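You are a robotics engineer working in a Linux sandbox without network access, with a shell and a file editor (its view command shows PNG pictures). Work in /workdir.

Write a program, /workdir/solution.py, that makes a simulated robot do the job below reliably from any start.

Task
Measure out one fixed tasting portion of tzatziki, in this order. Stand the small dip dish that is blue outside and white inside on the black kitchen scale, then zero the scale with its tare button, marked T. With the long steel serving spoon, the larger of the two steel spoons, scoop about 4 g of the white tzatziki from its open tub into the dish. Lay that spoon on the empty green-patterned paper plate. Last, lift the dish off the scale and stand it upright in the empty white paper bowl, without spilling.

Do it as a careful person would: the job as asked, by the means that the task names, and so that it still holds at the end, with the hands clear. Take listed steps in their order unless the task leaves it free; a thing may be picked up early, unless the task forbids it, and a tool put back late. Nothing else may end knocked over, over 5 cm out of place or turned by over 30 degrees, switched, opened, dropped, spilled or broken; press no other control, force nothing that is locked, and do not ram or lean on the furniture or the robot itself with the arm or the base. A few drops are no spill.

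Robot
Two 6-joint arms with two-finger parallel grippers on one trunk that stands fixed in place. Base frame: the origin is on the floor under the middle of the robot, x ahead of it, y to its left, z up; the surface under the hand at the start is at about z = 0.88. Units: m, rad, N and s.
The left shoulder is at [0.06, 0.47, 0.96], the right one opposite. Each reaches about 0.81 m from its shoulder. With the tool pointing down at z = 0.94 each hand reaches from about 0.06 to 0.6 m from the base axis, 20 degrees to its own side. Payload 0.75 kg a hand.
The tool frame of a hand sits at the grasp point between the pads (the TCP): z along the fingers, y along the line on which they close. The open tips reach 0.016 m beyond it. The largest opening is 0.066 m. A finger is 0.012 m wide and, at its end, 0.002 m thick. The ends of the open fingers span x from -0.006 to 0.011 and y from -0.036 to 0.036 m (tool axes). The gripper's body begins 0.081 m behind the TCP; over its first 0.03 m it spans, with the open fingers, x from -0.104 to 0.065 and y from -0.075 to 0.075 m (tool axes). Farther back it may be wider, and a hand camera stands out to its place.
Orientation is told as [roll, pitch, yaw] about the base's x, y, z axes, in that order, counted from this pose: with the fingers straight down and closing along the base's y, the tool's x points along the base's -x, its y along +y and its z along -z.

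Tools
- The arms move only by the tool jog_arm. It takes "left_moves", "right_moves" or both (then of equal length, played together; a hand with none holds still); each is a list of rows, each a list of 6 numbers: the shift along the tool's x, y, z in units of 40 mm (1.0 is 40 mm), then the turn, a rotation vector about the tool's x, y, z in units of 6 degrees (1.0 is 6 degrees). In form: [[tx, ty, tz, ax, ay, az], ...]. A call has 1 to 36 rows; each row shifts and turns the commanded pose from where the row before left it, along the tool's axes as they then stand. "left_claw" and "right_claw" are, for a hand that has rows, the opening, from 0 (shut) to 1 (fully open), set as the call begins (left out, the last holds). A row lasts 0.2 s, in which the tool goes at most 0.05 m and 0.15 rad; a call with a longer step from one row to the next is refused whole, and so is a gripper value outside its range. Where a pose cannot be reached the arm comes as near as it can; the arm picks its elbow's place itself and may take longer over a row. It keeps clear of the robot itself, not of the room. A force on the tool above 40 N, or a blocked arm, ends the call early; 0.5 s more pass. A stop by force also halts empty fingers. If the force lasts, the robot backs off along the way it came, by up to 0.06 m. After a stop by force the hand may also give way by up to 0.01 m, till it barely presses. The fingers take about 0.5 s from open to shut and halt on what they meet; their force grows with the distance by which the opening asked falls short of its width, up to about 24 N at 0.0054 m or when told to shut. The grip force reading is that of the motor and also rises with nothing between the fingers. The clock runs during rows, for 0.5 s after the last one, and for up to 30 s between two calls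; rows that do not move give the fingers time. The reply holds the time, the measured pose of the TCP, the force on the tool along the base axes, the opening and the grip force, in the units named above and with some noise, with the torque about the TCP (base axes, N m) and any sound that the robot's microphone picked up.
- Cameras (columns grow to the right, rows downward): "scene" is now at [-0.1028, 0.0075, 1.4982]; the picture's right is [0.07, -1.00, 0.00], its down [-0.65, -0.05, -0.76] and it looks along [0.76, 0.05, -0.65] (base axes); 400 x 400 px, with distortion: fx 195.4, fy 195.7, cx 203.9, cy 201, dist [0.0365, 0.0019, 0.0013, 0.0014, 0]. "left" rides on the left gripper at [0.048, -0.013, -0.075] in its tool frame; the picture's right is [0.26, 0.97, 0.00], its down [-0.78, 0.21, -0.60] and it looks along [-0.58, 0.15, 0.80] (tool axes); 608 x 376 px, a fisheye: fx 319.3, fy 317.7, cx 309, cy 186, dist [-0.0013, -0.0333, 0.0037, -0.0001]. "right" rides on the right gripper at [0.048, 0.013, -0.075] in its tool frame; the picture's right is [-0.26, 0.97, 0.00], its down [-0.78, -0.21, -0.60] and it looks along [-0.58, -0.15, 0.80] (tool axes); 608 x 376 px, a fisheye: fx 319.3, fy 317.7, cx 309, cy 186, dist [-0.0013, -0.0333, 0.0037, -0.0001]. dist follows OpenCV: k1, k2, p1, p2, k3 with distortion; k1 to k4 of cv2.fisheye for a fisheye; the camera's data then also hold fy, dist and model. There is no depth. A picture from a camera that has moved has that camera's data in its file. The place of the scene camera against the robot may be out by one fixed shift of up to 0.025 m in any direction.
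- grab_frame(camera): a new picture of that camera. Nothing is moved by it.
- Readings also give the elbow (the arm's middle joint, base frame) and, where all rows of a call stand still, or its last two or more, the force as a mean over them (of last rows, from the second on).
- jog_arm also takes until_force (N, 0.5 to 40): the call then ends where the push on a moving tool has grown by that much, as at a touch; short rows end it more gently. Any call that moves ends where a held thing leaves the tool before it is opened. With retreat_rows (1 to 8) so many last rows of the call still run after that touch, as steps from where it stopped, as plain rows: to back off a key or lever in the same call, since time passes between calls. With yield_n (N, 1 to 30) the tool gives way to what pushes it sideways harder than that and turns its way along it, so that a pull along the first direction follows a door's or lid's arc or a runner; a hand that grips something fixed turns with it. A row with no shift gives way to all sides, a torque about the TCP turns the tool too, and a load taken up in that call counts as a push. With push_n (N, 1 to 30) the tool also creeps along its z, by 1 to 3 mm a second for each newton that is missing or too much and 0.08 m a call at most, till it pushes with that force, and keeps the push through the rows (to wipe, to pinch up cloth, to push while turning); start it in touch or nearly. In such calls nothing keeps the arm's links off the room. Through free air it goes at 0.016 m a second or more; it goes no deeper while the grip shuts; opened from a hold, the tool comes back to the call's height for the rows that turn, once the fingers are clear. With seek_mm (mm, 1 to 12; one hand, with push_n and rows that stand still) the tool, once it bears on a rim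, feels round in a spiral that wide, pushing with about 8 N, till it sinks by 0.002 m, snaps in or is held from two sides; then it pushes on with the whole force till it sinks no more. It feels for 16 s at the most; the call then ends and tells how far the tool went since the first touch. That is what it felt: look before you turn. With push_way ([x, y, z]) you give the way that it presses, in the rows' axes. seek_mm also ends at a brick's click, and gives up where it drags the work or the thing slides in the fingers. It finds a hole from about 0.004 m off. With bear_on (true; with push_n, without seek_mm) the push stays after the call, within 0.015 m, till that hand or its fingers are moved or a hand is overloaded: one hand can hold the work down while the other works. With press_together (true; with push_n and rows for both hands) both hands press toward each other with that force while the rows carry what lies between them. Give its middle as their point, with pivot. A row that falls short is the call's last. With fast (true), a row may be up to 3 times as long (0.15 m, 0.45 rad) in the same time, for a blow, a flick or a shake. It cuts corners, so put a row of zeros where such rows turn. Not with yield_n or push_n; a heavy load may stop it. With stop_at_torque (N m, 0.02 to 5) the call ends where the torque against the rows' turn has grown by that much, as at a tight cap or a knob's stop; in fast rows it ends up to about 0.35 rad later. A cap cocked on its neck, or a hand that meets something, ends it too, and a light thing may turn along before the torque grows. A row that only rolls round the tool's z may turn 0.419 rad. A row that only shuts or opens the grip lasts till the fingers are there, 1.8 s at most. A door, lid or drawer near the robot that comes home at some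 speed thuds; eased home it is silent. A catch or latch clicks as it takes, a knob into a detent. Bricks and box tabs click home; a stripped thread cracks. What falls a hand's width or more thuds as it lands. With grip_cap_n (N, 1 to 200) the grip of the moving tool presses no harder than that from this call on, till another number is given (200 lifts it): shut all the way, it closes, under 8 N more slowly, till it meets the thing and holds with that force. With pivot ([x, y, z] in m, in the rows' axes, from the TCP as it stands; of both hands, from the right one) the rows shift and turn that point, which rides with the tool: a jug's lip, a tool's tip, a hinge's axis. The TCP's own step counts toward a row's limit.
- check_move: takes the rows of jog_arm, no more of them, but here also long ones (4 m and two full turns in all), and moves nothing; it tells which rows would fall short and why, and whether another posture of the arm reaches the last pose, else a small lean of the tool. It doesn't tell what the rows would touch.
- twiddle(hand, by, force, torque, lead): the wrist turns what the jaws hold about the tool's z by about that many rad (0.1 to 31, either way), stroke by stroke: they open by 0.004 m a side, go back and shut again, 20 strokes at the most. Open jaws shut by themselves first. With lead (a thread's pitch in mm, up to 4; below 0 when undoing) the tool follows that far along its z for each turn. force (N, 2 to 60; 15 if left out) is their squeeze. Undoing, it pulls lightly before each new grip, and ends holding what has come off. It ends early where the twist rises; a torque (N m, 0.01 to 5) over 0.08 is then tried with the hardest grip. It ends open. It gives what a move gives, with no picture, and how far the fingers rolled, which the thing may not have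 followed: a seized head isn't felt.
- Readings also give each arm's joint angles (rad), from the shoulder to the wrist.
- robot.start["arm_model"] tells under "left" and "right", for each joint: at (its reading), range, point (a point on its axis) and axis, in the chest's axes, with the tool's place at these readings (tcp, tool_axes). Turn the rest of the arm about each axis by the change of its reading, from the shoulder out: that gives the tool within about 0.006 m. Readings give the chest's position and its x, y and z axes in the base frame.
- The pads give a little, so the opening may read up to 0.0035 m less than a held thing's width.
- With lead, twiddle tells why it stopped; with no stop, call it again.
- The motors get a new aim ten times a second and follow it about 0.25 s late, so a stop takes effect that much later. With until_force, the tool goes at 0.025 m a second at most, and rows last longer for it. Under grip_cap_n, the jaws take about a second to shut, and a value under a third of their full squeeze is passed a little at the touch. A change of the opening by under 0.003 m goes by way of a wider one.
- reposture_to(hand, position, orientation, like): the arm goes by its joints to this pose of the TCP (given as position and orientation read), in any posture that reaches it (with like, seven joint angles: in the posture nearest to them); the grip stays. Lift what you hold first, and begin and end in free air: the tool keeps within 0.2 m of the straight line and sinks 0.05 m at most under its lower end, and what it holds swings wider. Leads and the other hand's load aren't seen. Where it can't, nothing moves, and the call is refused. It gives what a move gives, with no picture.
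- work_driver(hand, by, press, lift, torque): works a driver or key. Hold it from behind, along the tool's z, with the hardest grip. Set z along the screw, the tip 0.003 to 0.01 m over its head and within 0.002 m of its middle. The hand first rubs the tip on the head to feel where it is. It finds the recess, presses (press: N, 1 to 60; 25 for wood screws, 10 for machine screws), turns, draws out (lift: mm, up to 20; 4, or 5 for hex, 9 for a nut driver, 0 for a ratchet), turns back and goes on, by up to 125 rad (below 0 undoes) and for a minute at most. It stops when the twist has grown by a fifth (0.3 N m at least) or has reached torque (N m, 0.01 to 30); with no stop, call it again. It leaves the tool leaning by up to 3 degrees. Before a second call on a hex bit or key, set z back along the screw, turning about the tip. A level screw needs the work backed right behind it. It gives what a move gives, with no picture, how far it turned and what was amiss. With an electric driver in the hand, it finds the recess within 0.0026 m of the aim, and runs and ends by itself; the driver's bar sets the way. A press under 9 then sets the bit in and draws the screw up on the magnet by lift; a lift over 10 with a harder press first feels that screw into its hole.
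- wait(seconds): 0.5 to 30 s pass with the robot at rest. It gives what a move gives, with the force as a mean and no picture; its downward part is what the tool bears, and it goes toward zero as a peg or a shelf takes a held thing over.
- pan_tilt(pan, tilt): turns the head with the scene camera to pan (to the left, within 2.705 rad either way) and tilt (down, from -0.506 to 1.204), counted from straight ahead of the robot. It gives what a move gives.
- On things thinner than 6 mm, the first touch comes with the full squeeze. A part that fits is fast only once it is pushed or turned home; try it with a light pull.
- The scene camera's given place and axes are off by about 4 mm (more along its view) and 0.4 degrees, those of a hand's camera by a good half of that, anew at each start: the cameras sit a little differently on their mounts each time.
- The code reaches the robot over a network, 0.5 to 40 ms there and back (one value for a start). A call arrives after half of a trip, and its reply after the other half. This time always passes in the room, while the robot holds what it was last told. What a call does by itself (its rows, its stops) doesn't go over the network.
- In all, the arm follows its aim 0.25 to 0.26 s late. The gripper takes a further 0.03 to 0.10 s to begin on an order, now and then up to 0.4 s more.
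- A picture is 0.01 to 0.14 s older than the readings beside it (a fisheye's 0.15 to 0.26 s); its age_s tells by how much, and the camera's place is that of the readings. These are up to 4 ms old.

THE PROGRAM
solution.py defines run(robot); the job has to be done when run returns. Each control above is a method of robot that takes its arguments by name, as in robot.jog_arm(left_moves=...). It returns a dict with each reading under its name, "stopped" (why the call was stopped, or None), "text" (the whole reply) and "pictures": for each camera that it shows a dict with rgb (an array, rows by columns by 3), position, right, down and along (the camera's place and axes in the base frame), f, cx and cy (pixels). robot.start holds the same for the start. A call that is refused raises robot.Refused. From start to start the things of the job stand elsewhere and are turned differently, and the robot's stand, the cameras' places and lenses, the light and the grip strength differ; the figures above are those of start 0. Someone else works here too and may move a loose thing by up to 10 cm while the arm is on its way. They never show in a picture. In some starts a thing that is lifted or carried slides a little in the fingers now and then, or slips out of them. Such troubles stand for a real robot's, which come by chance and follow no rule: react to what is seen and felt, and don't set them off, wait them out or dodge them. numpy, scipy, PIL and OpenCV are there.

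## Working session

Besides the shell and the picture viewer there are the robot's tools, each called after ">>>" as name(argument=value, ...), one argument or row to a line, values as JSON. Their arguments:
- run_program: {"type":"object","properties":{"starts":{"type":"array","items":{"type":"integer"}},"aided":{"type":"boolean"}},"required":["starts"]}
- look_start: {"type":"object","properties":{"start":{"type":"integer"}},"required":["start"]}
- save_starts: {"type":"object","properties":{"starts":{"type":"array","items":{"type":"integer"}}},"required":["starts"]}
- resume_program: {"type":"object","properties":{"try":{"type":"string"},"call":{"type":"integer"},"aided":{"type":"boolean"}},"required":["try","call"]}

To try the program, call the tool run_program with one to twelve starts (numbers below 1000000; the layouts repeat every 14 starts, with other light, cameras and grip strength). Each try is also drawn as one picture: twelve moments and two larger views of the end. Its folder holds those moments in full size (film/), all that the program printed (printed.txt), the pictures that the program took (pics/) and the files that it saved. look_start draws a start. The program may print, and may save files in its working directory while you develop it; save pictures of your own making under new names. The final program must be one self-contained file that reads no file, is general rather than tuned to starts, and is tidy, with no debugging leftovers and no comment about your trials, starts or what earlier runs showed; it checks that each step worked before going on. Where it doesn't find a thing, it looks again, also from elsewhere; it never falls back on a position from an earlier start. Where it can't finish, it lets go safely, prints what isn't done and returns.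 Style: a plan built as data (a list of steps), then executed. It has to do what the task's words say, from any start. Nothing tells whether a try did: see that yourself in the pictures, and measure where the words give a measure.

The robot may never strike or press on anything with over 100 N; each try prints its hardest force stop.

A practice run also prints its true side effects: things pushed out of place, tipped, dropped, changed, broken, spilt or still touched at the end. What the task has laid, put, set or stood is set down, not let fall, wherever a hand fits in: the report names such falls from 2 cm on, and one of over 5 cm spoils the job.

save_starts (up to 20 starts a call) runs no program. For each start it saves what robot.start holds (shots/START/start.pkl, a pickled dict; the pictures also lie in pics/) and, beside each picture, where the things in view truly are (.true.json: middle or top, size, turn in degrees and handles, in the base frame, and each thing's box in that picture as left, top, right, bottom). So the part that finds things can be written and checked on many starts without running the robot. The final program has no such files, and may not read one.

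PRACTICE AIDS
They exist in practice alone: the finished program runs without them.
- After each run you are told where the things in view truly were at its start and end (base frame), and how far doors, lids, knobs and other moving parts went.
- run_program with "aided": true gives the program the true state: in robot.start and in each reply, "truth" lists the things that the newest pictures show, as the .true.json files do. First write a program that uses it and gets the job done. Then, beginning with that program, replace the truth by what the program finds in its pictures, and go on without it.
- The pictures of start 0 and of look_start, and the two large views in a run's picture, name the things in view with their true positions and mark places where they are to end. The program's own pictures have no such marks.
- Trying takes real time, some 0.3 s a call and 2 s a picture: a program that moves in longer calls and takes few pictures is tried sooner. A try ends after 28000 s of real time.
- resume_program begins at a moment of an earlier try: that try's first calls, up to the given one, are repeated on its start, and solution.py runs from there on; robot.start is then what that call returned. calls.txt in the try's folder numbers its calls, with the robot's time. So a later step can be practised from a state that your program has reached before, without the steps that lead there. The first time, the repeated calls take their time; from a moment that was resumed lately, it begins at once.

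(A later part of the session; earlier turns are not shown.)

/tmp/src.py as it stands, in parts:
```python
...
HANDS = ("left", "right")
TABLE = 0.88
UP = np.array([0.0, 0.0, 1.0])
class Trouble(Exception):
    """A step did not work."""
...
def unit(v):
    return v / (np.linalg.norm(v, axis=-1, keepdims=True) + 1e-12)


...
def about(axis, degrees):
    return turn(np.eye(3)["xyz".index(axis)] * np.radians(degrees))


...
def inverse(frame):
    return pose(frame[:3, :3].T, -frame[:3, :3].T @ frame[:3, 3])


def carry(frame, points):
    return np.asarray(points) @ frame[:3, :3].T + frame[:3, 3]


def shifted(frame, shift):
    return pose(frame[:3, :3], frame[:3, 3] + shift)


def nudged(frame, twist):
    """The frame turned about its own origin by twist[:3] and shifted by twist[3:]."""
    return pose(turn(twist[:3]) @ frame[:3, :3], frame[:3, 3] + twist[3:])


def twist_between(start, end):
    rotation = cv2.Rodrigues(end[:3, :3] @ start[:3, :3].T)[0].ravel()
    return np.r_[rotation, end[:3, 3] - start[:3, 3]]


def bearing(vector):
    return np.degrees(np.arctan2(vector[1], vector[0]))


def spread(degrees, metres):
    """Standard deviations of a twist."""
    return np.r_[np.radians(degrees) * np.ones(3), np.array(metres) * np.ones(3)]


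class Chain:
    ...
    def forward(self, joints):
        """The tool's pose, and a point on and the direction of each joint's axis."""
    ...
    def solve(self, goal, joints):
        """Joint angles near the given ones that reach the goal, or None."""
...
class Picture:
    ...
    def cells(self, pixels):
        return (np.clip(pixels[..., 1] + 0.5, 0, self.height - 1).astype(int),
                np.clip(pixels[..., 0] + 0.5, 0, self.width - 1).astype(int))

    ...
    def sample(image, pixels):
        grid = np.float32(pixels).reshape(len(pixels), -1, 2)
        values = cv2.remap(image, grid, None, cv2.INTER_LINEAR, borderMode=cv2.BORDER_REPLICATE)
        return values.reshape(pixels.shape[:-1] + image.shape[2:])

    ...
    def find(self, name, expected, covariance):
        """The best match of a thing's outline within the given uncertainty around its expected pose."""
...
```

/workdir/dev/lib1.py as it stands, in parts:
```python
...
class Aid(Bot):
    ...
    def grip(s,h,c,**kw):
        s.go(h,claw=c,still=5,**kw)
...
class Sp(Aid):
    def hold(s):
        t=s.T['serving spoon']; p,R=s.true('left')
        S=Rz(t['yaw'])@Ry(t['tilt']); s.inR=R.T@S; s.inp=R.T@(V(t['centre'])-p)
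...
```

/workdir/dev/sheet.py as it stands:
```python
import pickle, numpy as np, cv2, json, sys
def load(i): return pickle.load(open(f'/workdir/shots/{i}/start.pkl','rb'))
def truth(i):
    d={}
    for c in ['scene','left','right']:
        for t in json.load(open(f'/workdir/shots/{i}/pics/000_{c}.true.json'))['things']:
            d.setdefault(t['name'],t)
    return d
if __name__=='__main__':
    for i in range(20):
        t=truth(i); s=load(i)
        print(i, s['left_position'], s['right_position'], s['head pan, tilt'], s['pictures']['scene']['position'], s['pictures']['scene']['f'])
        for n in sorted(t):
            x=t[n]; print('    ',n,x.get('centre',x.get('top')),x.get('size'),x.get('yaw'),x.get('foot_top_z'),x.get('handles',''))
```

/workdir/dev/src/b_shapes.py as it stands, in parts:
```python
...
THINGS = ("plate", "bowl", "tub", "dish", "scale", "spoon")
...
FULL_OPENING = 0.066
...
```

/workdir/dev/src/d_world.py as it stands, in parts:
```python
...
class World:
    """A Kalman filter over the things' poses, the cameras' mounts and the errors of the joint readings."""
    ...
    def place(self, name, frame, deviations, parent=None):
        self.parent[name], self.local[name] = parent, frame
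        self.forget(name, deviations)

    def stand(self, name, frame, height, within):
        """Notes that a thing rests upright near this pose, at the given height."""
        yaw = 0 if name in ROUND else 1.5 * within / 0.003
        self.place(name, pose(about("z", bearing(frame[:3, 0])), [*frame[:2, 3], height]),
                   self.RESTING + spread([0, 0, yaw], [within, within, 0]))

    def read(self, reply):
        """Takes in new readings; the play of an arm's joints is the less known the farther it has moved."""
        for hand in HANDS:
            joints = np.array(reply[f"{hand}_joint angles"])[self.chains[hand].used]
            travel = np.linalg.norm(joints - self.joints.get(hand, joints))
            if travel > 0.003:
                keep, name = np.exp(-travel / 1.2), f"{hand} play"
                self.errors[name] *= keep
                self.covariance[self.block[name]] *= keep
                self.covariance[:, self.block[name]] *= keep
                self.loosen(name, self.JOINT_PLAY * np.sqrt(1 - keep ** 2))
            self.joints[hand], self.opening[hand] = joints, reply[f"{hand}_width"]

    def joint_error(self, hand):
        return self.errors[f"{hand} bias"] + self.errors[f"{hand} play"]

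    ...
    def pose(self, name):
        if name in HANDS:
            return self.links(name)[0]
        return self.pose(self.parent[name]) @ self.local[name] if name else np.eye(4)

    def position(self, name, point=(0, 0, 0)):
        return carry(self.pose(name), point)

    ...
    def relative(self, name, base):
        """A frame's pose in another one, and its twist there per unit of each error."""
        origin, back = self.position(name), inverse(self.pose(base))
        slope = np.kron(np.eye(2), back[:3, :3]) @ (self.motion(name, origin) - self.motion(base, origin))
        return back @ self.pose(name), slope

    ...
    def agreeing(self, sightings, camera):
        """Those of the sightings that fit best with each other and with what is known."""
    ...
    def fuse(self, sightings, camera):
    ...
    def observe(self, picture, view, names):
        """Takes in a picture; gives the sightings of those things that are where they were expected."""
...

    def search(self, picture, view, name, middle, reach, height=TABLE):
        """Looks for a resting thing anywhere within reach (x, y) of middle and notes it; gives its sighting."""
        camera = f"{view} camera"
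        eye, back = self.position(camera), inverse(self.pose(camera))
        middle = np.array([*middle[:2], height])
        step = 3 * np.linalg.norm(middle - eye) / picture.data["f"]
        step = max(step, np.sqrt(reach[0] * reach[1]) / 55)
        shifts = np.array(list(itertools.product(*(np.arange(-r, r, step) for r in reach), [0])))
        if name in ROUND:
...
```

>>> run_program(
  starts=[1],
  aided=true,
)

```text
start 1: the program ran to its end; ended at 100 s after 78 calls; force stops 0; side effects: none; picture: runs/018_start1/film.png
truly, at the start (base frame, m): dip dish middle [0.302, -0.028, 0.895], turned 179.0 degrees; kitchen scale pan top [0.498, -0.15, 0.898], turned -90.0 degrees; kitchen scale tare button middle [0.394, -0.205, 0.899], slid to -0.0 (shut 0.0, open 0.002); serving spoon middle [0.315, 0.133, 0.89], turned 0.0 degrees; tzatziki tub middle [0.496, 0.02, 0.914], turned 97.0 degrees; paper plate middle [0.371, 0.425, 0.891], turned -17.0 degrees; paper bowl middle [0.31, -0.29, 0.901], turned -90.0 degrees; kitchen scale middle [0.48, -0.15, 0.889], turned -90.0 degrees
truly, at the end (base frame, m): dip dish middle [0.302, -0.028, 0.895], turned 179.0 degrees; kitchen scale pan top [0.498, -0.15, 0.898], turned -90.0 degrees; kitchen scale tare button middle [0.394, -0.205, 0.899], slid to -0.0 (shut 0.0, open 0.002); serving spoon middle [0.315, 0.133, 0.89], turned 0.0 degrees; tzatziki tub middle [0.496, 0.02, 0.914], turned 97.0 degrees; paper plate middle [0.371, 0.425, 0.891], turned -17.0 degrees; paper bowl middle [0.31, -0.29, 0.901], turned -90.0 degrees; kitchen scale middle [0.48, -0.15, 0.889], turned -90.0 degrees; tzatziki tub lid middle [0.7, 0.1, 0.885], turned -90.0 degrees
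truly, parts that move: kitchen scale tare button slides from 0 (shut) to 2 (open) mm: -0 at the start, -0 to -0 on the way, -0 at the end
.06 -2.89  0.05 -0.46  0.2   0.34]
   0.6 [-0.04 -2.67 -0.34 -0.16  0.04  0.01]
   0.9 [ 0.09 -2.69 -0.04 -0.27  0.22  0.31]
   0.6 [-0.1  -2.39 -0.34 -0.57 -0.08  0.01]
   0.3 [-0.34 -2.09 -0.64 -0.46 -0.09 -0.06]
   0 [-0.12 -1.79 -0.83 -0.76 -0.22  0.04]
   -0.3 [-0.19 -1.37 -0.84 -0.43 -0.12  0.14]
   -0.6 [-0.09 -1.07 -1.03 -0.73 -0.07  0.01]
   -0.9 [-0.22 -0.89 -0.75 -0.58 -0.37 -0.  ]
   -1.2 [-0.   -0.59 -0.94 -0.88  0.01  0.21]
   -1.8 [-0.09 -0.68 -0.33 -0.73 -0.41  0.3 ]
   -2.4 [-0.23 -0.76 -0.02 -0.87 -0.5   0.1 ]
   w [-0.12 -0.88  0.15 -0.87 -0.5   0.1 ]
   r [-0.12 -0.88  0.15 -0.87 -0.38  0.1 ]
left [ 93.53   6.23 117.7  -67.09  79.11  32.45] lag [ 0.31 -2.25  0.19  0.23  0.79 -0.16]
   3 [ 0.16 -2.39  0.21  0.2   0.64 -0.14]
   0 [-0.09 -0.19 -0.67 -0.51  0.22 -0.16]
   -3 [ 0.12 -0.45 -0.52 -0.19  0.14 -0.18]
   0 [ 0.25 -1.96  0.01  0.12  0.62 -0.04]
   0.3 [ 0.15 -1.98  0.03  0.13  0.52  0.03]
   0.6 [ 0.11 -1.99  0.21 -0.2   0.41  0.33]
   0.9 [-0.05 -2.06  0.28 -0.18  0.03  0.34]
   0.6 [-0.35 -1.65 -0.02 -0.48 -0.27 -0.07]
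   0.3 [-0.48 -1.35 -0.32 -0.38 -0.17 -0.37]
   0 [-0.27 -1.05 -0.62 -0.4  -0.07 -0.33]
   -0.3 [-0.28 -0.75 -0.8  -0.58 -0.2  -0.46]
   -0.6 [-0.29 -0.45 -0.7  -0.77 -0.21  0.16]
   -0.9 [-0.25 -0.15 -0.71 -0.38 -0.28 -0.08]
   -1.2 [-0.26 -0.08 -0.73 -0.39 -0.01 -0.38]
   -1.8 [-0.17 -0.05 -0.7  -0.48 -0.21 -0.35]
   -2.4 [-0.26 -0.19 -0.72 -0.56 -0.29 -0.03]
   w [-0.26 -0.19 -0.49 -0.56 -0.18  0.02]
   r [-0.14 -0.19 -0.49 -0.56 -0.18  0.14]
left [ 32.23 -24.89 106.75   0.03  98.17  32.2 ] lag [-0.37 -1.17 -0.96  0.03  0.2  -0.4 ]
right [ 43.15  22.13  68.74 -11.89  76.86 -45.43] lag [ 0.46  1.04 -1.27 -0.49  0.26 -0.05]
   3 [ 0.37 -1.67  0.47 -0.29 -0.06  0.26]
   0 [-0.05  0.93 -1.27 -0.31  0.14 -0.22]
   -3 [ 0.33  0.72 -0.66 -0.79 -0.34  0.56]
   0 [ 0.46 -1.25 -0.47 -0.2   0.66  0.47]
   0.3 [ 0.36 -1.55 -0.28 -0.01  0.27  0.08]
   0.6 [ 0.26 -1.05 -0.73 -0.11  0.57 -0.14]
   0.9 [ 0.33 -1.35 -0.43 -0.1   0.18 -0.01]
   0.6 [-0.03 -1.05 -0.56 -0.4  -0.23 -0.31]
   0.3 [ 0.08 -0.69 -0.57 -0.7   0.04  0.19]
   0 [ 0.18 -0.39 -0.58 -0.77 -0.26  0.35]
   -0.3 [ 0.05 -0.09 -0.54 -0.79 -0.33  0.28]
   -0.6 [-0.08  0.21 -0.27 -0.51 -0.46  0.15]
   -0.9 [ 0.25  0.45  0.06 -0.81 -0.64  0.48]
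   -1.2 [ 0.24  0.52 -0.06 -1.   -0.54  0.36]
   -1.8 [ 0.15  0.61 -0.26 -0.8  -0.45  0.27]
   -2.4 [ 0.13  0.35  0.22 -0.71 -0.65  0.19]
   w [ 0.24  0.35  0.34 -0.71 -0.54  0.19]
   r [ 0.13 -0.05 -0.23 -0.19 -0.02 -0.04]
```

```bash
cd /workdir; head -48 runs/018_start1/printed.txt; ls dev/src
```

```text
left [ 73.9    5.32  86.97 -39.65  63.65 -25.7 ] lag [-0.3  -1.49  0.46 -0.17 -0.47 -0.37]
   3 [-0.22 -1.29 -0.04  0.65  0.13 -0.52]
   0 [-0.41  1.31 -1.32 -0.23 -0.24 -0.32]
   -3 [-0.38  1.1  -1.06 -0.25 -0.43 -0.28]
   0 [-0.01 -1.09 -0.12  0.34  0.33 -0.09]
   0.3 [-0.11 -1.16  0.07  0.47  0.23  0.1 ]
   0.6 [-0.1  -1.06 -0.15  0.43  0.02 -0.12]
   0.9 [-0.03 -1.25  0.09  0.27 -0.03  0.18]
   0.6 [-0.33 -0.95 -0.21 -0.03 -0.27 -0.12]
   0.3 [-0.4  -0.59 -0.51  0.07 -0.17 -0.42]
   0 [-0.41 -0.29 -0.52 -0.06 -0.47 -0.37]
   -0.3 [-0.43  0.01 -0.65 -0.07 -0.65 -0.5 ]
   -0.6 [-0.32  0.31 -0.95 -0.14 -0.27 -0.4 ]
   -0.9 [-0.28  0.61 -0.73 -0.33 -0.34  0.1 ]
   -1.2 [-0.29  0.85 -0.74 -0.17 -0.35 -0.2 ]
   -1.8 [-0.32  0.65 -0.54 -0.03 -0.55 -0.4 ]
   -2.4 [-0.41  0.45 -0.23  0.06 -0.63 -0.19]
   w [-0.29  0.45 -0.11  0.06 -0.58 -0.08]
   r [-0.18 -0.18 -0.11 -0.05 -0.35 -0.02]
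left [ 84.39  32.82  63.98 -65.45  64.01  -4.78] lag [ 0.11 -0.36 -0.71 -0.76  0.01  0.32]
   3 [-0.1  -2.9   0.05  0.23  0.03 -0.  ]
   0 [-0.29 -0.47 -0.31 -0.48 -0.22  0.04]
   -3 [-0.31 -0.51 -0.5  -0.84 -0.3   0.13]
   0 [-0.12 -2.88 -0.02 -0.08 -0.1   0.04]
   0.3 [ 0.06 -2.89  0.05 -0.46  0.2   0.34]
   0.6 [-0.04 -2.67 -0.34 -0.16  0.04  0.01]
   0.9 [ 0.09 -2.69 -0.04 -0.27  0.22  0.31]
   0.6 [-0.1  -2.39 -0.34 -0.57 -0.08  0.01]
   0.3 [-0.34 -2.09 -0.64 -0.46 -0.09 -0.06]
   0 [-0.12 -1.79 -0.83 -0.76 -0.22  0.04]
   -0.3 [-0.19 -1.37 -0.84 -0.43 -0.12  0.14]
   -0.6 [-0.09 -1.07 -1.03 -0.73 -0.07  0.01]
   -0.9 [-0.22 -0.89 -0.75 -0.58 -0.37 -0.  ]
   -1.2 [-0.   -0.59 -0.94 -0.88  0.01  0.21]
   -1.8 [-0.09 -0.68 -0.33 -0.73 -0.41  0.3 ]
   -2.4 [-0.23 -0.76 -0.02 -0.87 -0.5   0.1 ]
   w [-0.12 -0.88  0.15 -0.87 -0.5   0.1 ]
   r [-0.12 -0.88  0.15 -0.87 -0.38  0.1 ]
left [ 93.53   6.23 117.7  -67.09  79.11  32.45] lag [ 0.31 -2.25  0.19  0.23  0.79 -0.16]
   3 [ 0.16 -2.39  0.21  0.2   0.64 -0.14]
   0 [-0.09 -0.19 -0.67 -0.51  0.22 -0.16]
   -3 [ 0.12 -0.45 -0.52 -0.19  0.14 -0.18]
   0 [ 0.25 -1.96  0.01  0.12  0.62 -0.04]
   0.3 [ 0.15 -1.98  0.03  0.13  0.52  0.03]
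   0.6 [ 0.11 -1.99  0.21 -0.2   0.41  0.33]
   0.9 [-0.05 -2.06  0.28 -0.18  0.03  0.34]
   0.6 [-0.35 -1.65 -0.02 -0.48 -0.27 -0.07]
   0.3 [-0.48 -1.35 -0.32 -0.38 -0.17 -0.37]
a_base.py
b_shapes.py
c_picture.py
d_world.py
```

View /workdir/view/a.png

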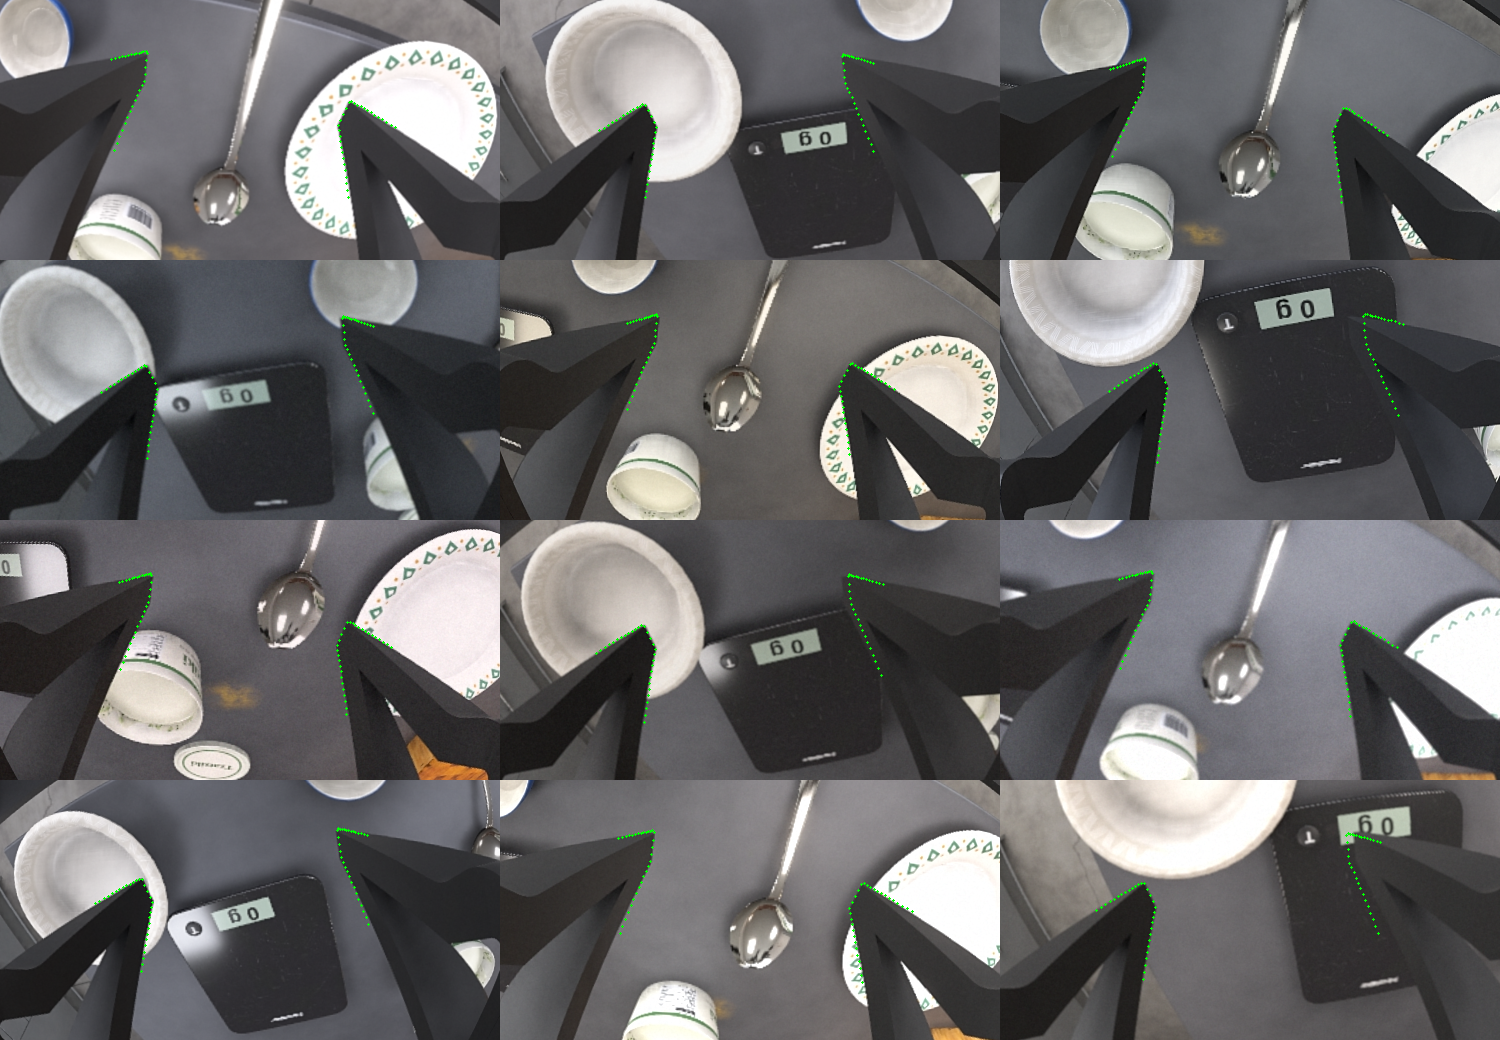

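```bash
cd /workdir/dev; sed -i 's/w=World(L\[0\]); T=truth(0)/w=World(load(0)); T=truth(0)/' u7.py; python3 u7.py
```

```text
12.3.0
32
```

View /workdir/view/a.png

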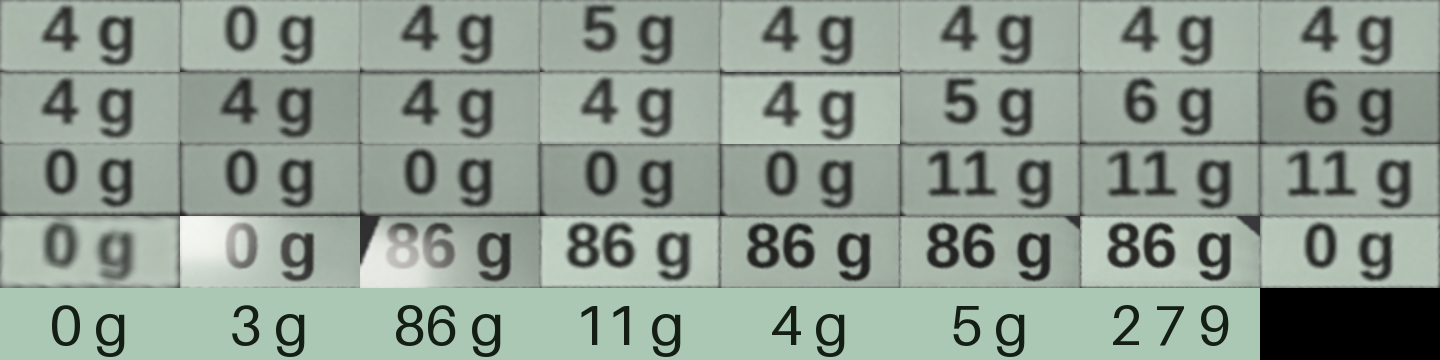

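```bash
cd /workdir/dev/src; cat > e_display.py <<'E'


# ---------------------------------------------------------------- the scale's display

GLYPHS = {  # strokes, in thirds of a mm from the top middle of a character's place
    "0": [[(0, 10), (6, 12), (10, 20), (11, 29), (10, 38), (6, 46), (0, 48), (-6, 46), (-10, 38), (-11, 29),
           (-10, 20), (-6, 12), (0, 10)]],
    "1": [[(-9, 17), (1, 10), (1, 47)], [(-10, 48), (12, 48)]],
    "2": [[(-10, 18), (-7, 12), (0, 10), (7, 12), (10, 19), (7, 27), (-7, 39), (-11, 48), (12, 48)]],
    "3": [[(-10, 17), (-7, 12), (0, 10), (7, 12), (10, 19), (6, 26), (-2, 28), (7, 30), (11, 38), (7, 46), (0, 48),
           (-8, 46), (-11, 41)]],
    "4": [[(7, 48), (7, 10), (4, 10), (-13, 38), (14, 38)]],
    "5": [[(10, 10), (-8, 10), (-9, 28), (1, 24), (8, 27), (11, 36), (8, 45), (0, 48), (-8, 46), (-11, 41)]],
    "6": [[(9, 15), (6, 11), (0, 10), (-7, 14), (-10, 28), (-8, 43), (0, 48), (8, 44), (11, 36), (8, 27), (1, 25),
           (-9, 30)]],
    "7": [[(-12, 10), (11, 10), (11, 13), (2, 27), (-2, 38), (-3, 48)]],
    "8": [[(0, 28), (-7, 26), (-10, 19), (-7, 12), (0, 10), (7, 12), (10, 19), (7, 26), (0, 28), (-8, 31), (-11, 38),
           (-8, 46), (0, 48), (8, 46), (11, 38), (8, 31), (0, 28)]],
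    "9": [[(-9, 43), (-6, 47), (0, 48), (7, 44), (10, 30), (8, 15), (0, 10), (-8, 14), (-11, 22), (-8, 31), (-1, 33),
           (9, 28)]],
    "g": [[(11, 21), (11, 52), (8, 60), (0, 62), (-9, 58)],
          [(10, 27), (0, 20), (-8, 23), (-12, 34), (-8, 45), (0, 48), (10, 41)]],
}


def ink(levels, blur):
    levels = cv2.GaussianBlur(np.float32(levels), (0, 0), blur)
    return cv2.resize(levels - cv2.GaussianBlur(levels, (0, 0), 10), None, fx=0.5, fy=0.5)


def lettering(grams):
    page, digits = np.full((72, 180), 255, np.uint8), str(grams)
    left = 78 - 17.5 * len(digits)
    for i, character in enumerate(digits + "g"):
        strokes = [np.int32(2 * (np.array(stroke) + (left + 35 * i + 20 * (character == "g"), 0)))
                   for stroke in GLYPHS[character]]
        cv2.polylines(page, strokes, False, 0, 7, cv2.LINE_AA, 1)
    return ink(page, 2.5)[2:-2, 7:-7]


def read_display(picture, frame):
    """The grams shown by the scale that has this pose in the camera, or None if they aren't clear."""
    across, upward = np.meshgrid(np.linspace(30, -30, 180), np.linspace(12, -12, 72))
    pixels = picture.pixels(carry(frame, np.dstack([upward - 85.6, across, 0 * across + 17.7]) / 1000))
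    if picture.free[picture.cells(pixels[:, 20:-20])].mean() < 0.9:
        return None
    levels = picture.sample(np.float32(picture.data["rgb"]).mean(2), pixels)
    shown = np.pad(ink(levels[3:-3, 6:-6], 1), ((4, 4), (0, 0)))
    matches = [cv2.matchTemplate(shown, lettering(grams), cv2.TM_CCOEFF_NORMED).max() for grams in range(100)]
    second, best = np.argsort(matches)[-2:]
    picture.note = levels, best, matches[best], second, matches[second]
    return int(best) if matches[best] > 0.75 and matches[best] - matches[second] > 0.008 else None
E
cat > f_body.py <<'E'


# ---------------------------------------------------------------- moving and looking

ROW_TIME = 0.2


def rows_between(start, end):
    twist = twist_between(start, end)
    count = int(max(np.linalg.norm(twist[:3]) / 0.14, np.linalg.norm(twist[3:]) / 0.047)) + 1
    rows = []
    for i in range(count):
        axes = nudged(start, twist * i / count)[:3, :3]
        rows.append((np.r_[twist[3:] @ axes / 0.04, np.degrees(twist[:3] @ axes) / 6] / count).tolist())
    return rows


class Body:
    """The robot, moved to true poses in spite of its joints' friction and reading errors."""

    FRICTION = np.radians([0.12, 0.85, 0.3, 0.2, 0.2, 0.12])

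    def __init__(self, robot):
        self.robot, self.world = robot, World(robot.start)
        self.aim, self.lag, self.side = {}, {}, {}
        self.finger_looks = dict.fromkeys(HANDS, 0)
        for hand in HANDS:
            self.restart_aim(hand)

    def restart_aim(self, hand):
        self.aim[hand] = self.world.chains[hand].forward(self.world.joints[hand])[0]
        self.lag[hand], self.side[hand] = np.zeros(6), np.zeros(6)

    def play(self, hand, rows, **options):
        chain = self.world.chains[hand]
        for first in range(0, len(rows), 36):
            reply = self.robot.jog_arm(**{f"{hand}_moves": rows[first:first + 36]}, **options)
            self.world.read(reply)
            if reply["stopped"]:
                self.restart_aim(hand)
                raise Trouble(f"the {hand} arm stopped: {reply['stopped']}")
        aimed = chain.solve(self.aim[hand], self.world.joints[hand])
        if aimed is None or np.abs(aimed - self.world.joints[hand]).max() > 0.12:
            self.restart_aim(hand)
            raise Trouble(f"the {hand} arm fell short")
        self.lag[hand] = aimed - self.world.joints[hand]

    def glide(self, hand, goals, grip, speed):
        """Takes the frame that has the pose grip in the tool through the goals, in straight lines."""
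        chain, error = self.world.chains[hand], self.world.joint_error(hand)
        joints, here = self.world.joints[hand] + error, self.world.pose(hand) @ grip
        aim, side, rows = self.aim[hand], self.side[hand], []
        lever = 0.2 + np.linalg.norm(grip[:3, 3]) / 2
        for goal in goals:
            twist = twist_between(here, goal)
            count = int(max(np.linalg.norm(twist[3:]), lever * np.linalg.norm(twist[:3])) / (speed * ROW_TIME)) + 1
            for i in range(1, count + 1):
                onward = chain.solve(nudged(here, twist * i / count) @ inverse(grip), joints)
                if onward is None or np.abs(onward - joints).max() > 0.6:
                    raise Trouble(f"the {hand} arm can't reach there")
                side, joints = np.clip(side + (onward - joints) / 0.002, -1, 1), onward
                lead = self.lag[hand] + (side - self.side[hand]) * self.FRICTION
                last, aim = aim, chain.forward(joints - error + lead)[0]
                rows += rows_between(last, aim)
            here = goal
        self.aim[hand], self.side[hand] = aim, side
        self.play(hand, rows + [[0] * 6])

    def move(self, hand, *goals, grip=np.eye(4), speed=0.15, within=0.02):
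        """Glides through the goals and corrects till the last one is met."""
        self.glide(hand, goals, grip, speed)
        for _ in range(4):
            miss = twist_between(self.world.pose(hand) @ grip, goals[-1])
            if np.linalg.norm(miss * [0.15, 0.15, 0.15, 1, 1, 1]) < within:
                break
            self.glide(hand, goals[-1:], grip, min(speed, 0.05))

    def set_claw(self, hand, opening):
        self.play(hand, [[0] * 6] * 4, **{f"{hand}_claw": opening})

    def wait(self, seconds):
        self.world.read(self.robot.wait(seconds=seconds))

    def strain(self, hand, tools):
        """How near the arm comes to its limits at these tool poses."""
        chain, joints, total = self.world.chains[hand], self.world.joints[hand], 0
        for tool in tools:
            joints = chain.solve(tool, joints)
            if joints is None:
                return np.inf
            points = chain.forward(joints)[1]
            reach = np.linalg.norm(points[4] - points[1])
            room = np.minimum(joints - chain.limits[0], chain.limits[1] - joints)
            excess = np.r_[(reach - 0.53) / 0.025, (0.27 - reach) / 0.04, (0.65 - joints[4]) / 0.15, (0.35 - room) / 0.12]
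            total += np.sum(np.maximum(excess, 0) ** 2)
        return total

    def easiest(self, hand, tools_at, liked, span):
        """The heading, within span degrees of the liked one, at which the arm is most at ease."""
        return min(liked + np.arange(-span, span + 1, 5.0),
                   key=lambda yaw: self.strain(hand, tools_at(yaw)) + ((yaw - liked) / 20) ** 2)

    def look(self, view):
        """Takes a picture into the world; gives it and the sightings in it."""
        picture = self.world.picture(self.robot.grab_frame(camera=view)["pictures"][view], view)
        if view in HANDS and self.finger_looks[view] < 2 and self.world.opening[view] > FULL_OPENING - 0.0005:
            self.finger_looks[view] += self.world.observe_fingers(picture, view)
        return picture, self.world.observe(picture, view, THINGS)
E
python3 - <<'E'
s=open('d_world.py').read()
s=s.replace('''    def search(self''','''    def observe_fingers(self, picture, hand):
        """Corrects a hand camera's mount by the open fingers' tips; tells whether they showed clearly."""
        name, camera = f"{hand} fingers", f"{hand} camera"
        frame, slope = self.relative(name, camera)
        sighting = Picture(picture.data).find(name, frame, slope @ self.covariance @ slope.T)
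        clear = self.agreeing([sighting], camera) if sighting.support > 0.85 else []
        self.fuse(clear, camera)
        return bool(clear)

    def search(self''')
s=s.replace('''    def read(self, reply)''','''    def hold(self, name, hand, frame):
        """Notes that a thing has this pose in a hand's tool."""
        self.place(name, frame, np.zeros(6), hand)

    def allow_slide(self, name, deviations):
        """Allows that a held thing has turned about the pinch and slid in it."""
        lever = np.eye(6)
        lever[3:, :3] = np.cross(np.eye(3), self.local[name][:3, 3]).T
        self.covariance[self.block[name], self.block[name]] += lever @ np.diag(deviations ** 2) @ lever.T

    def read(self, reply)''')
open('d_world.py','w').write(s)
E
cat > g_job.py <<'E'


# ---------------------------------------------------------------- the job

DOWN = np.diag([-1.0, 1, -1])
FLAT = np.array([[0.0, 0, 1], [1, 0, 0], [0, 1, 0]])    # fingers ahead, one above the other
PAD = pose(position=(0.003, 0, 0))                      # the middle of the pads, in the tool
FINGERTIP = pose(position=(0.003, 0, 0.016))
REST = {"left": pose(DOWN, (0.27, 0.42, 1.12)), "right": pose(DOWN, (0.27, -0.42, 1.12))}

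SEAT = {"scale": (0.018, 0, 0.018), "bowl": (0, 0, 0.002)}      # where the dish stands on them
HEIGHT = {"plate": 0.022, "bowl": 0.042, "tub": 0.067, "scale": 0.021}
RADIUS = {"plate": 0.129, "bowl": 0.09, "tub": 0.055, "scale": 0.135, "dish": 0.042}
TARE_BUTTON = (-0.086, -0.055, 0.021)
DISH_PINCH = pose(about("y", -17) @ about("z", 90) @ DOWN, (-0.04, 0, 0.029))   # the pads on the dish's rim
DISH_SAG = 6
HANDLE_END = np.array([-0.119, 0, 0.002])
SPOON_TIP = pose(position=(0.133, 0, 0.018))
SPOON_SAG = 4.5


def heading(yaw, pitch, position):
    return pose(about("z", yaw) @ about("y", pitch), position)


def ahead(yaw, distance, rise=0.0):
    return about("z", yaw) @ [distance, 0, rise]


class Job:
    def __init__(self, robot):
        self.body = Body(robot)
        self.world = self.body.world
        self.under_dish = None

    # ---- finding things

    def floor_of(self, name):
        if name == "dish" and self.under_dish:
            return TABLE + SEAT[self.under_dish][2]
        return TABLE

    def spot(self, view, name):
        """Looks for a thing, also around its last place; tells whether it shows."""
        picture, seen = self.body.look(view)
        return name in seen or bool(self.world.search(picture, view, name, self.world.position(name),
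                                                      (0.13, 0.13), self.floor_of(name)))

    def survey(self):
        self.rest()
        picture = self.body.look("scene")[0]
        for name in THINGS:
            if not self.world.search(picture, "scene", name, (0.5, 0), (0.3, 0.6)):
                raise Trouble(f"the {name} isn't to be seen")
        for view in HANDS:
            self.body.look(view)

    def rest(self, hands=HANDS):
        for hand in hands:
            here = self.world.pose(hand)
            self.body.move(hand, shifted(here, UP * max(0, 1.06 - here[2, 3])), REST[hand])

    def close_in(self, hand, name, stations, grip, views=None):
        """Goes through stations (functions that give poses from the thing's place), looking at the thing from each."""
        for _ in range(4):
            for station in stations:
                goal = station()
                self.body.move(hand, goal, grip=grip, within=0.006)
                if not self.spot(hand, name) and not self.spot("scene", name):
                    raise Trouble(f"the {name} isn't where it was")
                if np.linalg.norm(twist_between(goal, station()) * [0.1, 0.1, 0.1, 1, 1, 1]) > 0.02:
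                    self.body.move(hand, shifted(goal, 0.03 * UP), grip=grip)
                    break
            else:
                return
        raise Trouble(f"the {name} doesn't stay in place")

    def check_grip(self, hand, name, least, most):
        if not least < self.world.opening[hand] < most:
            raise Trouble(f"the {name} isn't in the fingers")

    # ---- the dish

    def seat(self, support):
        return self.world.position(support, SEAT[support])

    def dish_heading(self, position):
        return self.body.easiest("right", lambda yaw: [heading(yaw, 0, position + rise * UP) @ DISH_PINCH
                                                       for rise in (0, 0.07)], 0, 60)

    def take_dish(self):
        body, world = self.body, self.world
        self.spot("scene", "dish")
        yaw = self.dish_heading(world.position("dish"))

        def pinch(back, rise=0.0):
            return shifted(heading(yaw, 0, world.position("dish")) @ DISH_PINCH @ pose(position=(0, 0, -back)), rise * UP)

        body.set_claw("right", 1)
        self.close_in("right", "dish", [lambda: pinch(0.03, 0.08), lambda: pinch(0.032)], PAD)
        body.set_claw("right", 0.45)
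        body.move("right", pinch(0.028), grip=PAD, within=0.003)
        body.move("right", pinch(0), grip=PAD, speed=0.04, within=0.0025)
        standing = heading(yaw, 0, world.position("dish"))
        body.set_claw("right", 0)
        self.check_grip("right", "dish", 0.003, 0.016)
        rim = standing @ pose(position=DISH_PINCH[:3, 3])
        world.hold("dish", "right", inverse(world.pose("right")) @ rim @ pose(about("y", DISH_SAG)) @ inverse(rim) @ standing)
        world.allow_slide("dish", spread(4, 0.003))
        self.under_dish = None
        body.move("right", shifted(world.pose("right"), 0.022 * UP), speed=0.04, within=0.006)
        self.check_grip("right", "dish", 0.003, 0.016)
        body.look("right")

    def clearance(self, start, end):
        """The height at which the dish's foot passes over all that stands between two places."""
        way = np.linspace(start[:2], end[:2], 30)
        return TABLE + 0.013 + max([HEIGHT[name] for name in HEIGHT if np.linalg.norm(
            way - self.world.position(name)[:2], axis=1).min() < RADIUS[name] + RADIUS["dish"]], default=0.01)

    def move_dish(self, support):
        body, world = self.body, self.world
        if not world.parent["dish"]:
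            self.take_dish()
        yaw = self.dish_heading(self.seat(support))
        for _ in range(4):
            here, goal = world.pose("dish"), self.seat(support)
            height = self.clearance(here[:3, 3], goal)
            body.move("right", heading(bearing(here[:3, 0]), 0, [*here[:2, 3], height]), grip=world.local["dish"],
                      speed=0.05, within=0.005)
            body.move("right", heading(yaw, 0, [*goal[:2], height]), grip=world.local["dish"], speed=0.08, within=0.005)
            self.check_grip("right", "dish", 0.003, 0.016)
            world.allow_slide("dish", spread(2, 0.002))
            seen = self.spot("scene", support)
            seen = support in body.look("right")[1] or seen
            if seen and np.linalg.norm(self.seat(support) - goal) < 0.012:
                break
        else:
            raise Trouble(f"the {support} isn't to be seen")
        goal = heading(yaw, 0, self.seat(support))
        body.move("right", shifted(goal, 0.008 * UP), grip=world.local["dish"], speed=0.04, within=0.003)
        body.move("right", shifted(goal, -0.002 * UP), grip=world.local["dish"], speed=0.02, within=0.004)
        body.set_claw("right", 0.35)
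        self.under_dish = support
        world.stand("dish", world.pose("dish"), self.floor_of("dish"), 0.008)
        clear = world.pose("right") @ pose(position=(0, 0, -0.035))
        body.move("right", clear, speed=0.04)
        body.set_claw("right", 1)
        body.move("right", shifted(clear, 0.07 * UP))
        if not self.spot("right", "dish") or np.linalg.norm(world.position("dish") - self.seat(support)) > 0.025:
            raise Trouble(f"the dish isn't standing in its place on the {support}")

    # ---- the scale

    def watch(self, target, offset):
        """Brings the right camera to target + offset, facing the target between the open fingers."""
        eye, mount = target + offset, self.world.local["right camera"]
        along = unit(-offset)
        right = unit(np.cross(UP, along))
        camera = pose(np.array([right, np.cross(along, right), along]).T @ about("x", -8), eye)
        if self.world.opening["right"] < 0.06:
            self.body.set_claw("right", 1)
        self.body.move("right", camera, grip=mount)

    def watch_display(self, aside=0.0):
        yaw = bearing(self.world.pose("scale")[:3, 0])
        self.watch(self.world.position("scale", (-0.05, 0, 0.018)), about("z", yaw + aside) @ [-0.11, -0.13, 0.19])

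    def glance(self):
        """The grams on the display, or None."""
        picture, seen = self.body.look("right")
        return read_display(picture, seen["scale"].frame if "scale" in seen else
                            self.world.relative("scale", "right camera")[0])

    def weigh(self):
        for aside in (None, 12, -12, 24):
            if aside:
                self.watch_display(aside)
                self.spot("right", "scale")
            grams = self.glance()
            if grams is not None:
                return grams
        raise Trouble("the display can't be read")

    def tare(self):
        body, world = self.body, self.world

        def finger(yaw, rise):
            return pose(about("z", yaw) @ about("y", -10) @ DOWN, world.position("scale", TARE_BUTTON) + rise * UP)

        self.watch_display()
        if self.weigh() < 20:
            raise Trouble("the scale doesn't bear the dish")
        for depth in (0.005, 0.008, 0.011):
            yaw = body.easiest("right", lambda yaw: [finger(yaw, 0.06)], 20, 40)
            self.close_in("right", "scale", [lambda: finger(yaw, 0.05)], FINGERTIP)
            body.set_claw("right", 0)
            body.move("right", finger(yaw, 0.009), grip=FINGERTIP, speed=0.05, within=0.0025)
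            body.move("right", finger(yaw, -depth), grip=FINGERTIP, speed=0.02)
            body.move("right", finger(yaw, 0.06), grip=FINGERTIP, speed=0.06)
            self.watch_display()
            if self.weigh() == 0:
                return
        raise Trouble("the scale doesn't show zero")

    # ---- the spoon

    def take_spoon(self):
        body, world = self.body, self.world
        self.spot("scene", "spoon")

        def pinch(dip, back=0.0, rise=0.0):
            yaw = bearing(world.pose("spoon")[:3, 0])
            return pose(about("z", yaw) @ about("y", dip) @ FLAT,
                        world.position("spoon", HANDLE_END) + ahead(yaw, -back, rise))

        body.set_claw("left", 1)
        body.move("left", pose(about("y", -10) @ DOWN, world.position("spoon", (-0.05, 0, 0.17))))
        self.spot("left", "spoon")
        self.close_in("left", "spoon", [lambda: pinch(40, 0.02, 0.14), lambda: pinch(22, 0.045, 0.065)], PAD)
        body.set_claw("left", 0.7)
        body.move("left", pinch(22, 0.042, 0.017), grip=PAD, speed=0.06, within=0.003)
        body.look("left")
        body.move("left", pinch(22), grip=PAD, speed=0.04, within=0.002)
        body.set_claw("left", 0)
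        self.check_grip("left", "spoon", 0.0007, 0.006)
        handle = carry(inverse(world.pose("left")), world.position("spoon", HANDLE_END))
        lying = pose(FLAT.T @ about("y", SPOON_SAG), handle * [1, 0, 1]) @ pose(position=-HANDLE_END)
        body.move("left", pinch(8, 0, 0.05), grip=PAD, speed=0.04)
        world.hold("spoon", "left", lying)
        world.allow_slide("spoon", spread(2.5, 0.002))
        self.check_grip("left", "spoon", 0.0007, 0.006)

    def spoon_heading(self, position, pitches, liked):
        return self.body.easiest("left", lambda yaw: [heading(yaw, pitch, position) @ inverse(self.tip())
                                                      for pitch in pitches], liked, 45)

    def tip(self):
        return self.world.local["spoon"] @ SPOON_TIP

    def move_tip(self, *goals, speed=0.06, within=0.005):
        self.body.move("left", *goals, grip=self.tip(), speed=speed, within=within)
        self.check_grip("left", "spoon", 0.0007, 0.006)

    def look_at_spoon(self):
        self.world.allow_slide("spoon", spread(0.5, 0.0005))
        return ["spoon" in self.body.look(view)[1] for view in ("right", "left")]

    def tip_over(self, name, yaw, pitch, beyond, height):
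        return heading(yaw, pitch, [*(self.world.position(name) + ahead(yaw, beyond))[:2], TABLE + height])

    def travel(self, goal, speed=0.06):
        """Carries the spoon's tip to a goal, high enough to pass over the tub."""
        here = self.world.pose("spoon") @ SPOON_TIP
        over = [shifted(frame, UP * max(0, TABLE + 0.09 - frame[2, 3])) for frame in (here, goal)]
        self.move_tip(*over, goal, speed=speed)

    def scoop(self):
        self.spot("scene", "tub")
        yaw = self.spoon_heading(self.world.position("tub", (0, 0, 0.07)), (18, 25), -15)
        self.travel(self.tip_over("tub", yaw, 25, 0.036, 0.09), 0.1)
        self.look_at_spoon()
        self.move_tip(self.tip_over("tub", yaw, 25, 0.036, 0.072), within=0.003)
        self.look_at_spoon()
        self.move_tip(self.tip_over("tub", yaw, 25, 0.036, 0.047), speed=0.03, within=0.003)
        self.body.wait(1.5)
        self.look_at_spoon()
        self.move_tip(self.tip_over("tub", yaw, 19, 0.036, 0.075), self.tip_over("tub", yaw, 18, 0.036, 0.09), speed=0.025)
        self.body.wait(5)
        self.look_at_spoon()

    def pour(self, wanted):
        yaw = self.spoon_heading(self.world.position("dish", (0, 0, 0.06)), (18, 35), -20)
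        self.travel(self.tip_over("dish", yaw, 18, 0.012, 0.075))
        self.look_at_spoon()
        for pitch in np.arange(22, 40, 1.0):
            self.move_tip(self.tip_over("dish", yaw, pitch, 0.012, 0.068), speed=0.03, within=0.008)
            grams = self.glance()
            print("pitch", pitch, "g", grams)
            if grams is not None and wanted - 1 <= grams < wanted + 4:
                break
        self.move_tip(self.tip_over("dish", yaw, 15, 0.02, 0.078), speed=0.1, within=0.01)
        self.body.wait(5)
        print("after", self.glance())

    def measure_out(self, wanted):
        if not self.world.parent["spoon"]:
            self.take_spoon()
        self.scoop()
        self.pour(wanted)

    def empty_spoon(self):
        yaw = self.spoon_heading(self.world.position("tub", (0, 0, 0.07)), (15, 50), -25)
        self.travel(self.tip_over("tub", yaw, 15, 0.03, 0.09))
        print("away", self.glance())
        self.look_at_spoon()
        self.move_tip(self.tip_over("tub", yaw, 50, 0.01, 0.065))
        self.body.wait(10)
        self.move_tip(self.tip_over("tub", yaw, 15, 0.03, 0.09))
        self.body.wait(2)
        print("final", self.glance())

    def lay_spoon(self):
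        body, world = self.body, self.world
        belly = pose(position=(0.1, 0, 0.001))
        self.spot("scene", "plate")

        def handle(yaw, dip, back, rise):
            return pose(about("z", yaw) @ about("y", dip) @ FLAT, world.position("plate") + ahead(yaw, -back, rise))

        yaw = body.easiest("left", lambda yaw: [handle(yaw, 33, 0.155, 0.03), handle(yaw, 18, 0.14, 0.11),
                                                handle(yaw, 33, 0.2, 0.06)], 30, 50)
        here = world.pose("spoon") @ SPOON_TIP
        self.travel(self.tip_over("plate", yaw, 22, 0.105, 0.05), 0.08)
        self.spot("scene", "plate")
        body.look("left")
        body.move("left", self.tip_over("plate", yaw, 22, 0.075, 0.008), grip=world.local["spoon"] @ belly,
                  speed=0.04, within=0.003)
        body.look("scene")
        body.move("left", handle(yaw, 26, 0.15, 0.055), handle(yaw, 33, 0.154, 0.03), grip=PAD, speed=0.03, within=0.004)
        body.set_claw("left", 0.3)
        world.place("spoon", heading(yaw, 5.5, world.position("plate") + ahead(yaw, -0.035, 0.011)), spread([2, 2, 5], [0.008, 0.008, 0.002]))
        body.look("scene")
        body.move("left", handle(yaw, 33, 0.19, 0.034), handle(yaw, 33, 0.2, 0.06), grip=PAD, speed=0.04)
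        self.rest(["left"])
        body.look("scene")


PLAN = [
    ("find the things", Job.survey),
    ("stand the dish on the scale", Job.move_dish, "scale"),
    ("zero the scale", Job.tare),
    ("pick up the serving spoon", Job.take_spoon),
    ("measure 4 g of tzatziki into the dish", Job.measure_out, 4),
    ("give the rest back to the tub", Job.empty_spoon),
    ("lay the spoon on the plate", Job.lay_spoon),
    ("stand the dish in the bowl", Job.move_dish, "bowl"),
    ("take the hands away", Job.rest),
]


def run(robot):
    job = Job(robot)
    for title, action, *arguments in PLAN:
        print("==", title)
        action(job, *arguments)
E
cd ..; python3 - <<'E'
from off import *
ims=pickle.load(open('/tmp/disp.pkl','rb'))
class P: pass
for im in ims:
    lv=np.float32(im).mean(2); shown=np.pad(ink(lv[3:-3,6:-6],1),((4,4),(0,0)))
    m=[cv2.matchTemplate(shown,lettering(g),cv2.TM_CCOEFF_NORMED).max() for g in range(100)]; b,a=np.argsort(m)[-2:]
    print(a,'%.3f'%m[a],b,'%.3f'%m[b],end=' | ')
E
```

```text
4 0.914 6 0.747 | 0 0.938 8 0.857 | 4 0.888 6 0.735 | 5 0.905 6 0.824 | 4 0.916 6 0.752 | 4 0.907 6 0.740 | 4 0.893 6 0.741 | 4 0.895 6 0.733 | 4 0.899 6 0.740 | 4 0.900 6 0.732 | 4 0.911 6 0.744 | 4 0.896 6 0.732 | 4 0.892 6 0.722 | 5 0.912 6 0.853 | 6 0.908 8 0.889 | 6 0.907 8 0.893 | 0 0.928 8 0.851 | 0 0.938 8 0.857 | 0 0.929 8 0.849 | 0 0.942 8 0.863 | 0 0.934 8 0.861 | 11 0.926 12 0.816 | 11 0.926 12 0.818 | 11 0.931 12 0.822 | 0 0.936 8 0.842 | 0 0.848 9 0.820 | 86 0.818 88 0.815 | 86 0.901 88 0.890 | 86 0.882 88 0.861 | 86 0.877 88 0.858 | 86 0.872 88 0.857 | 0 0.930 8 0.853 | 
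```

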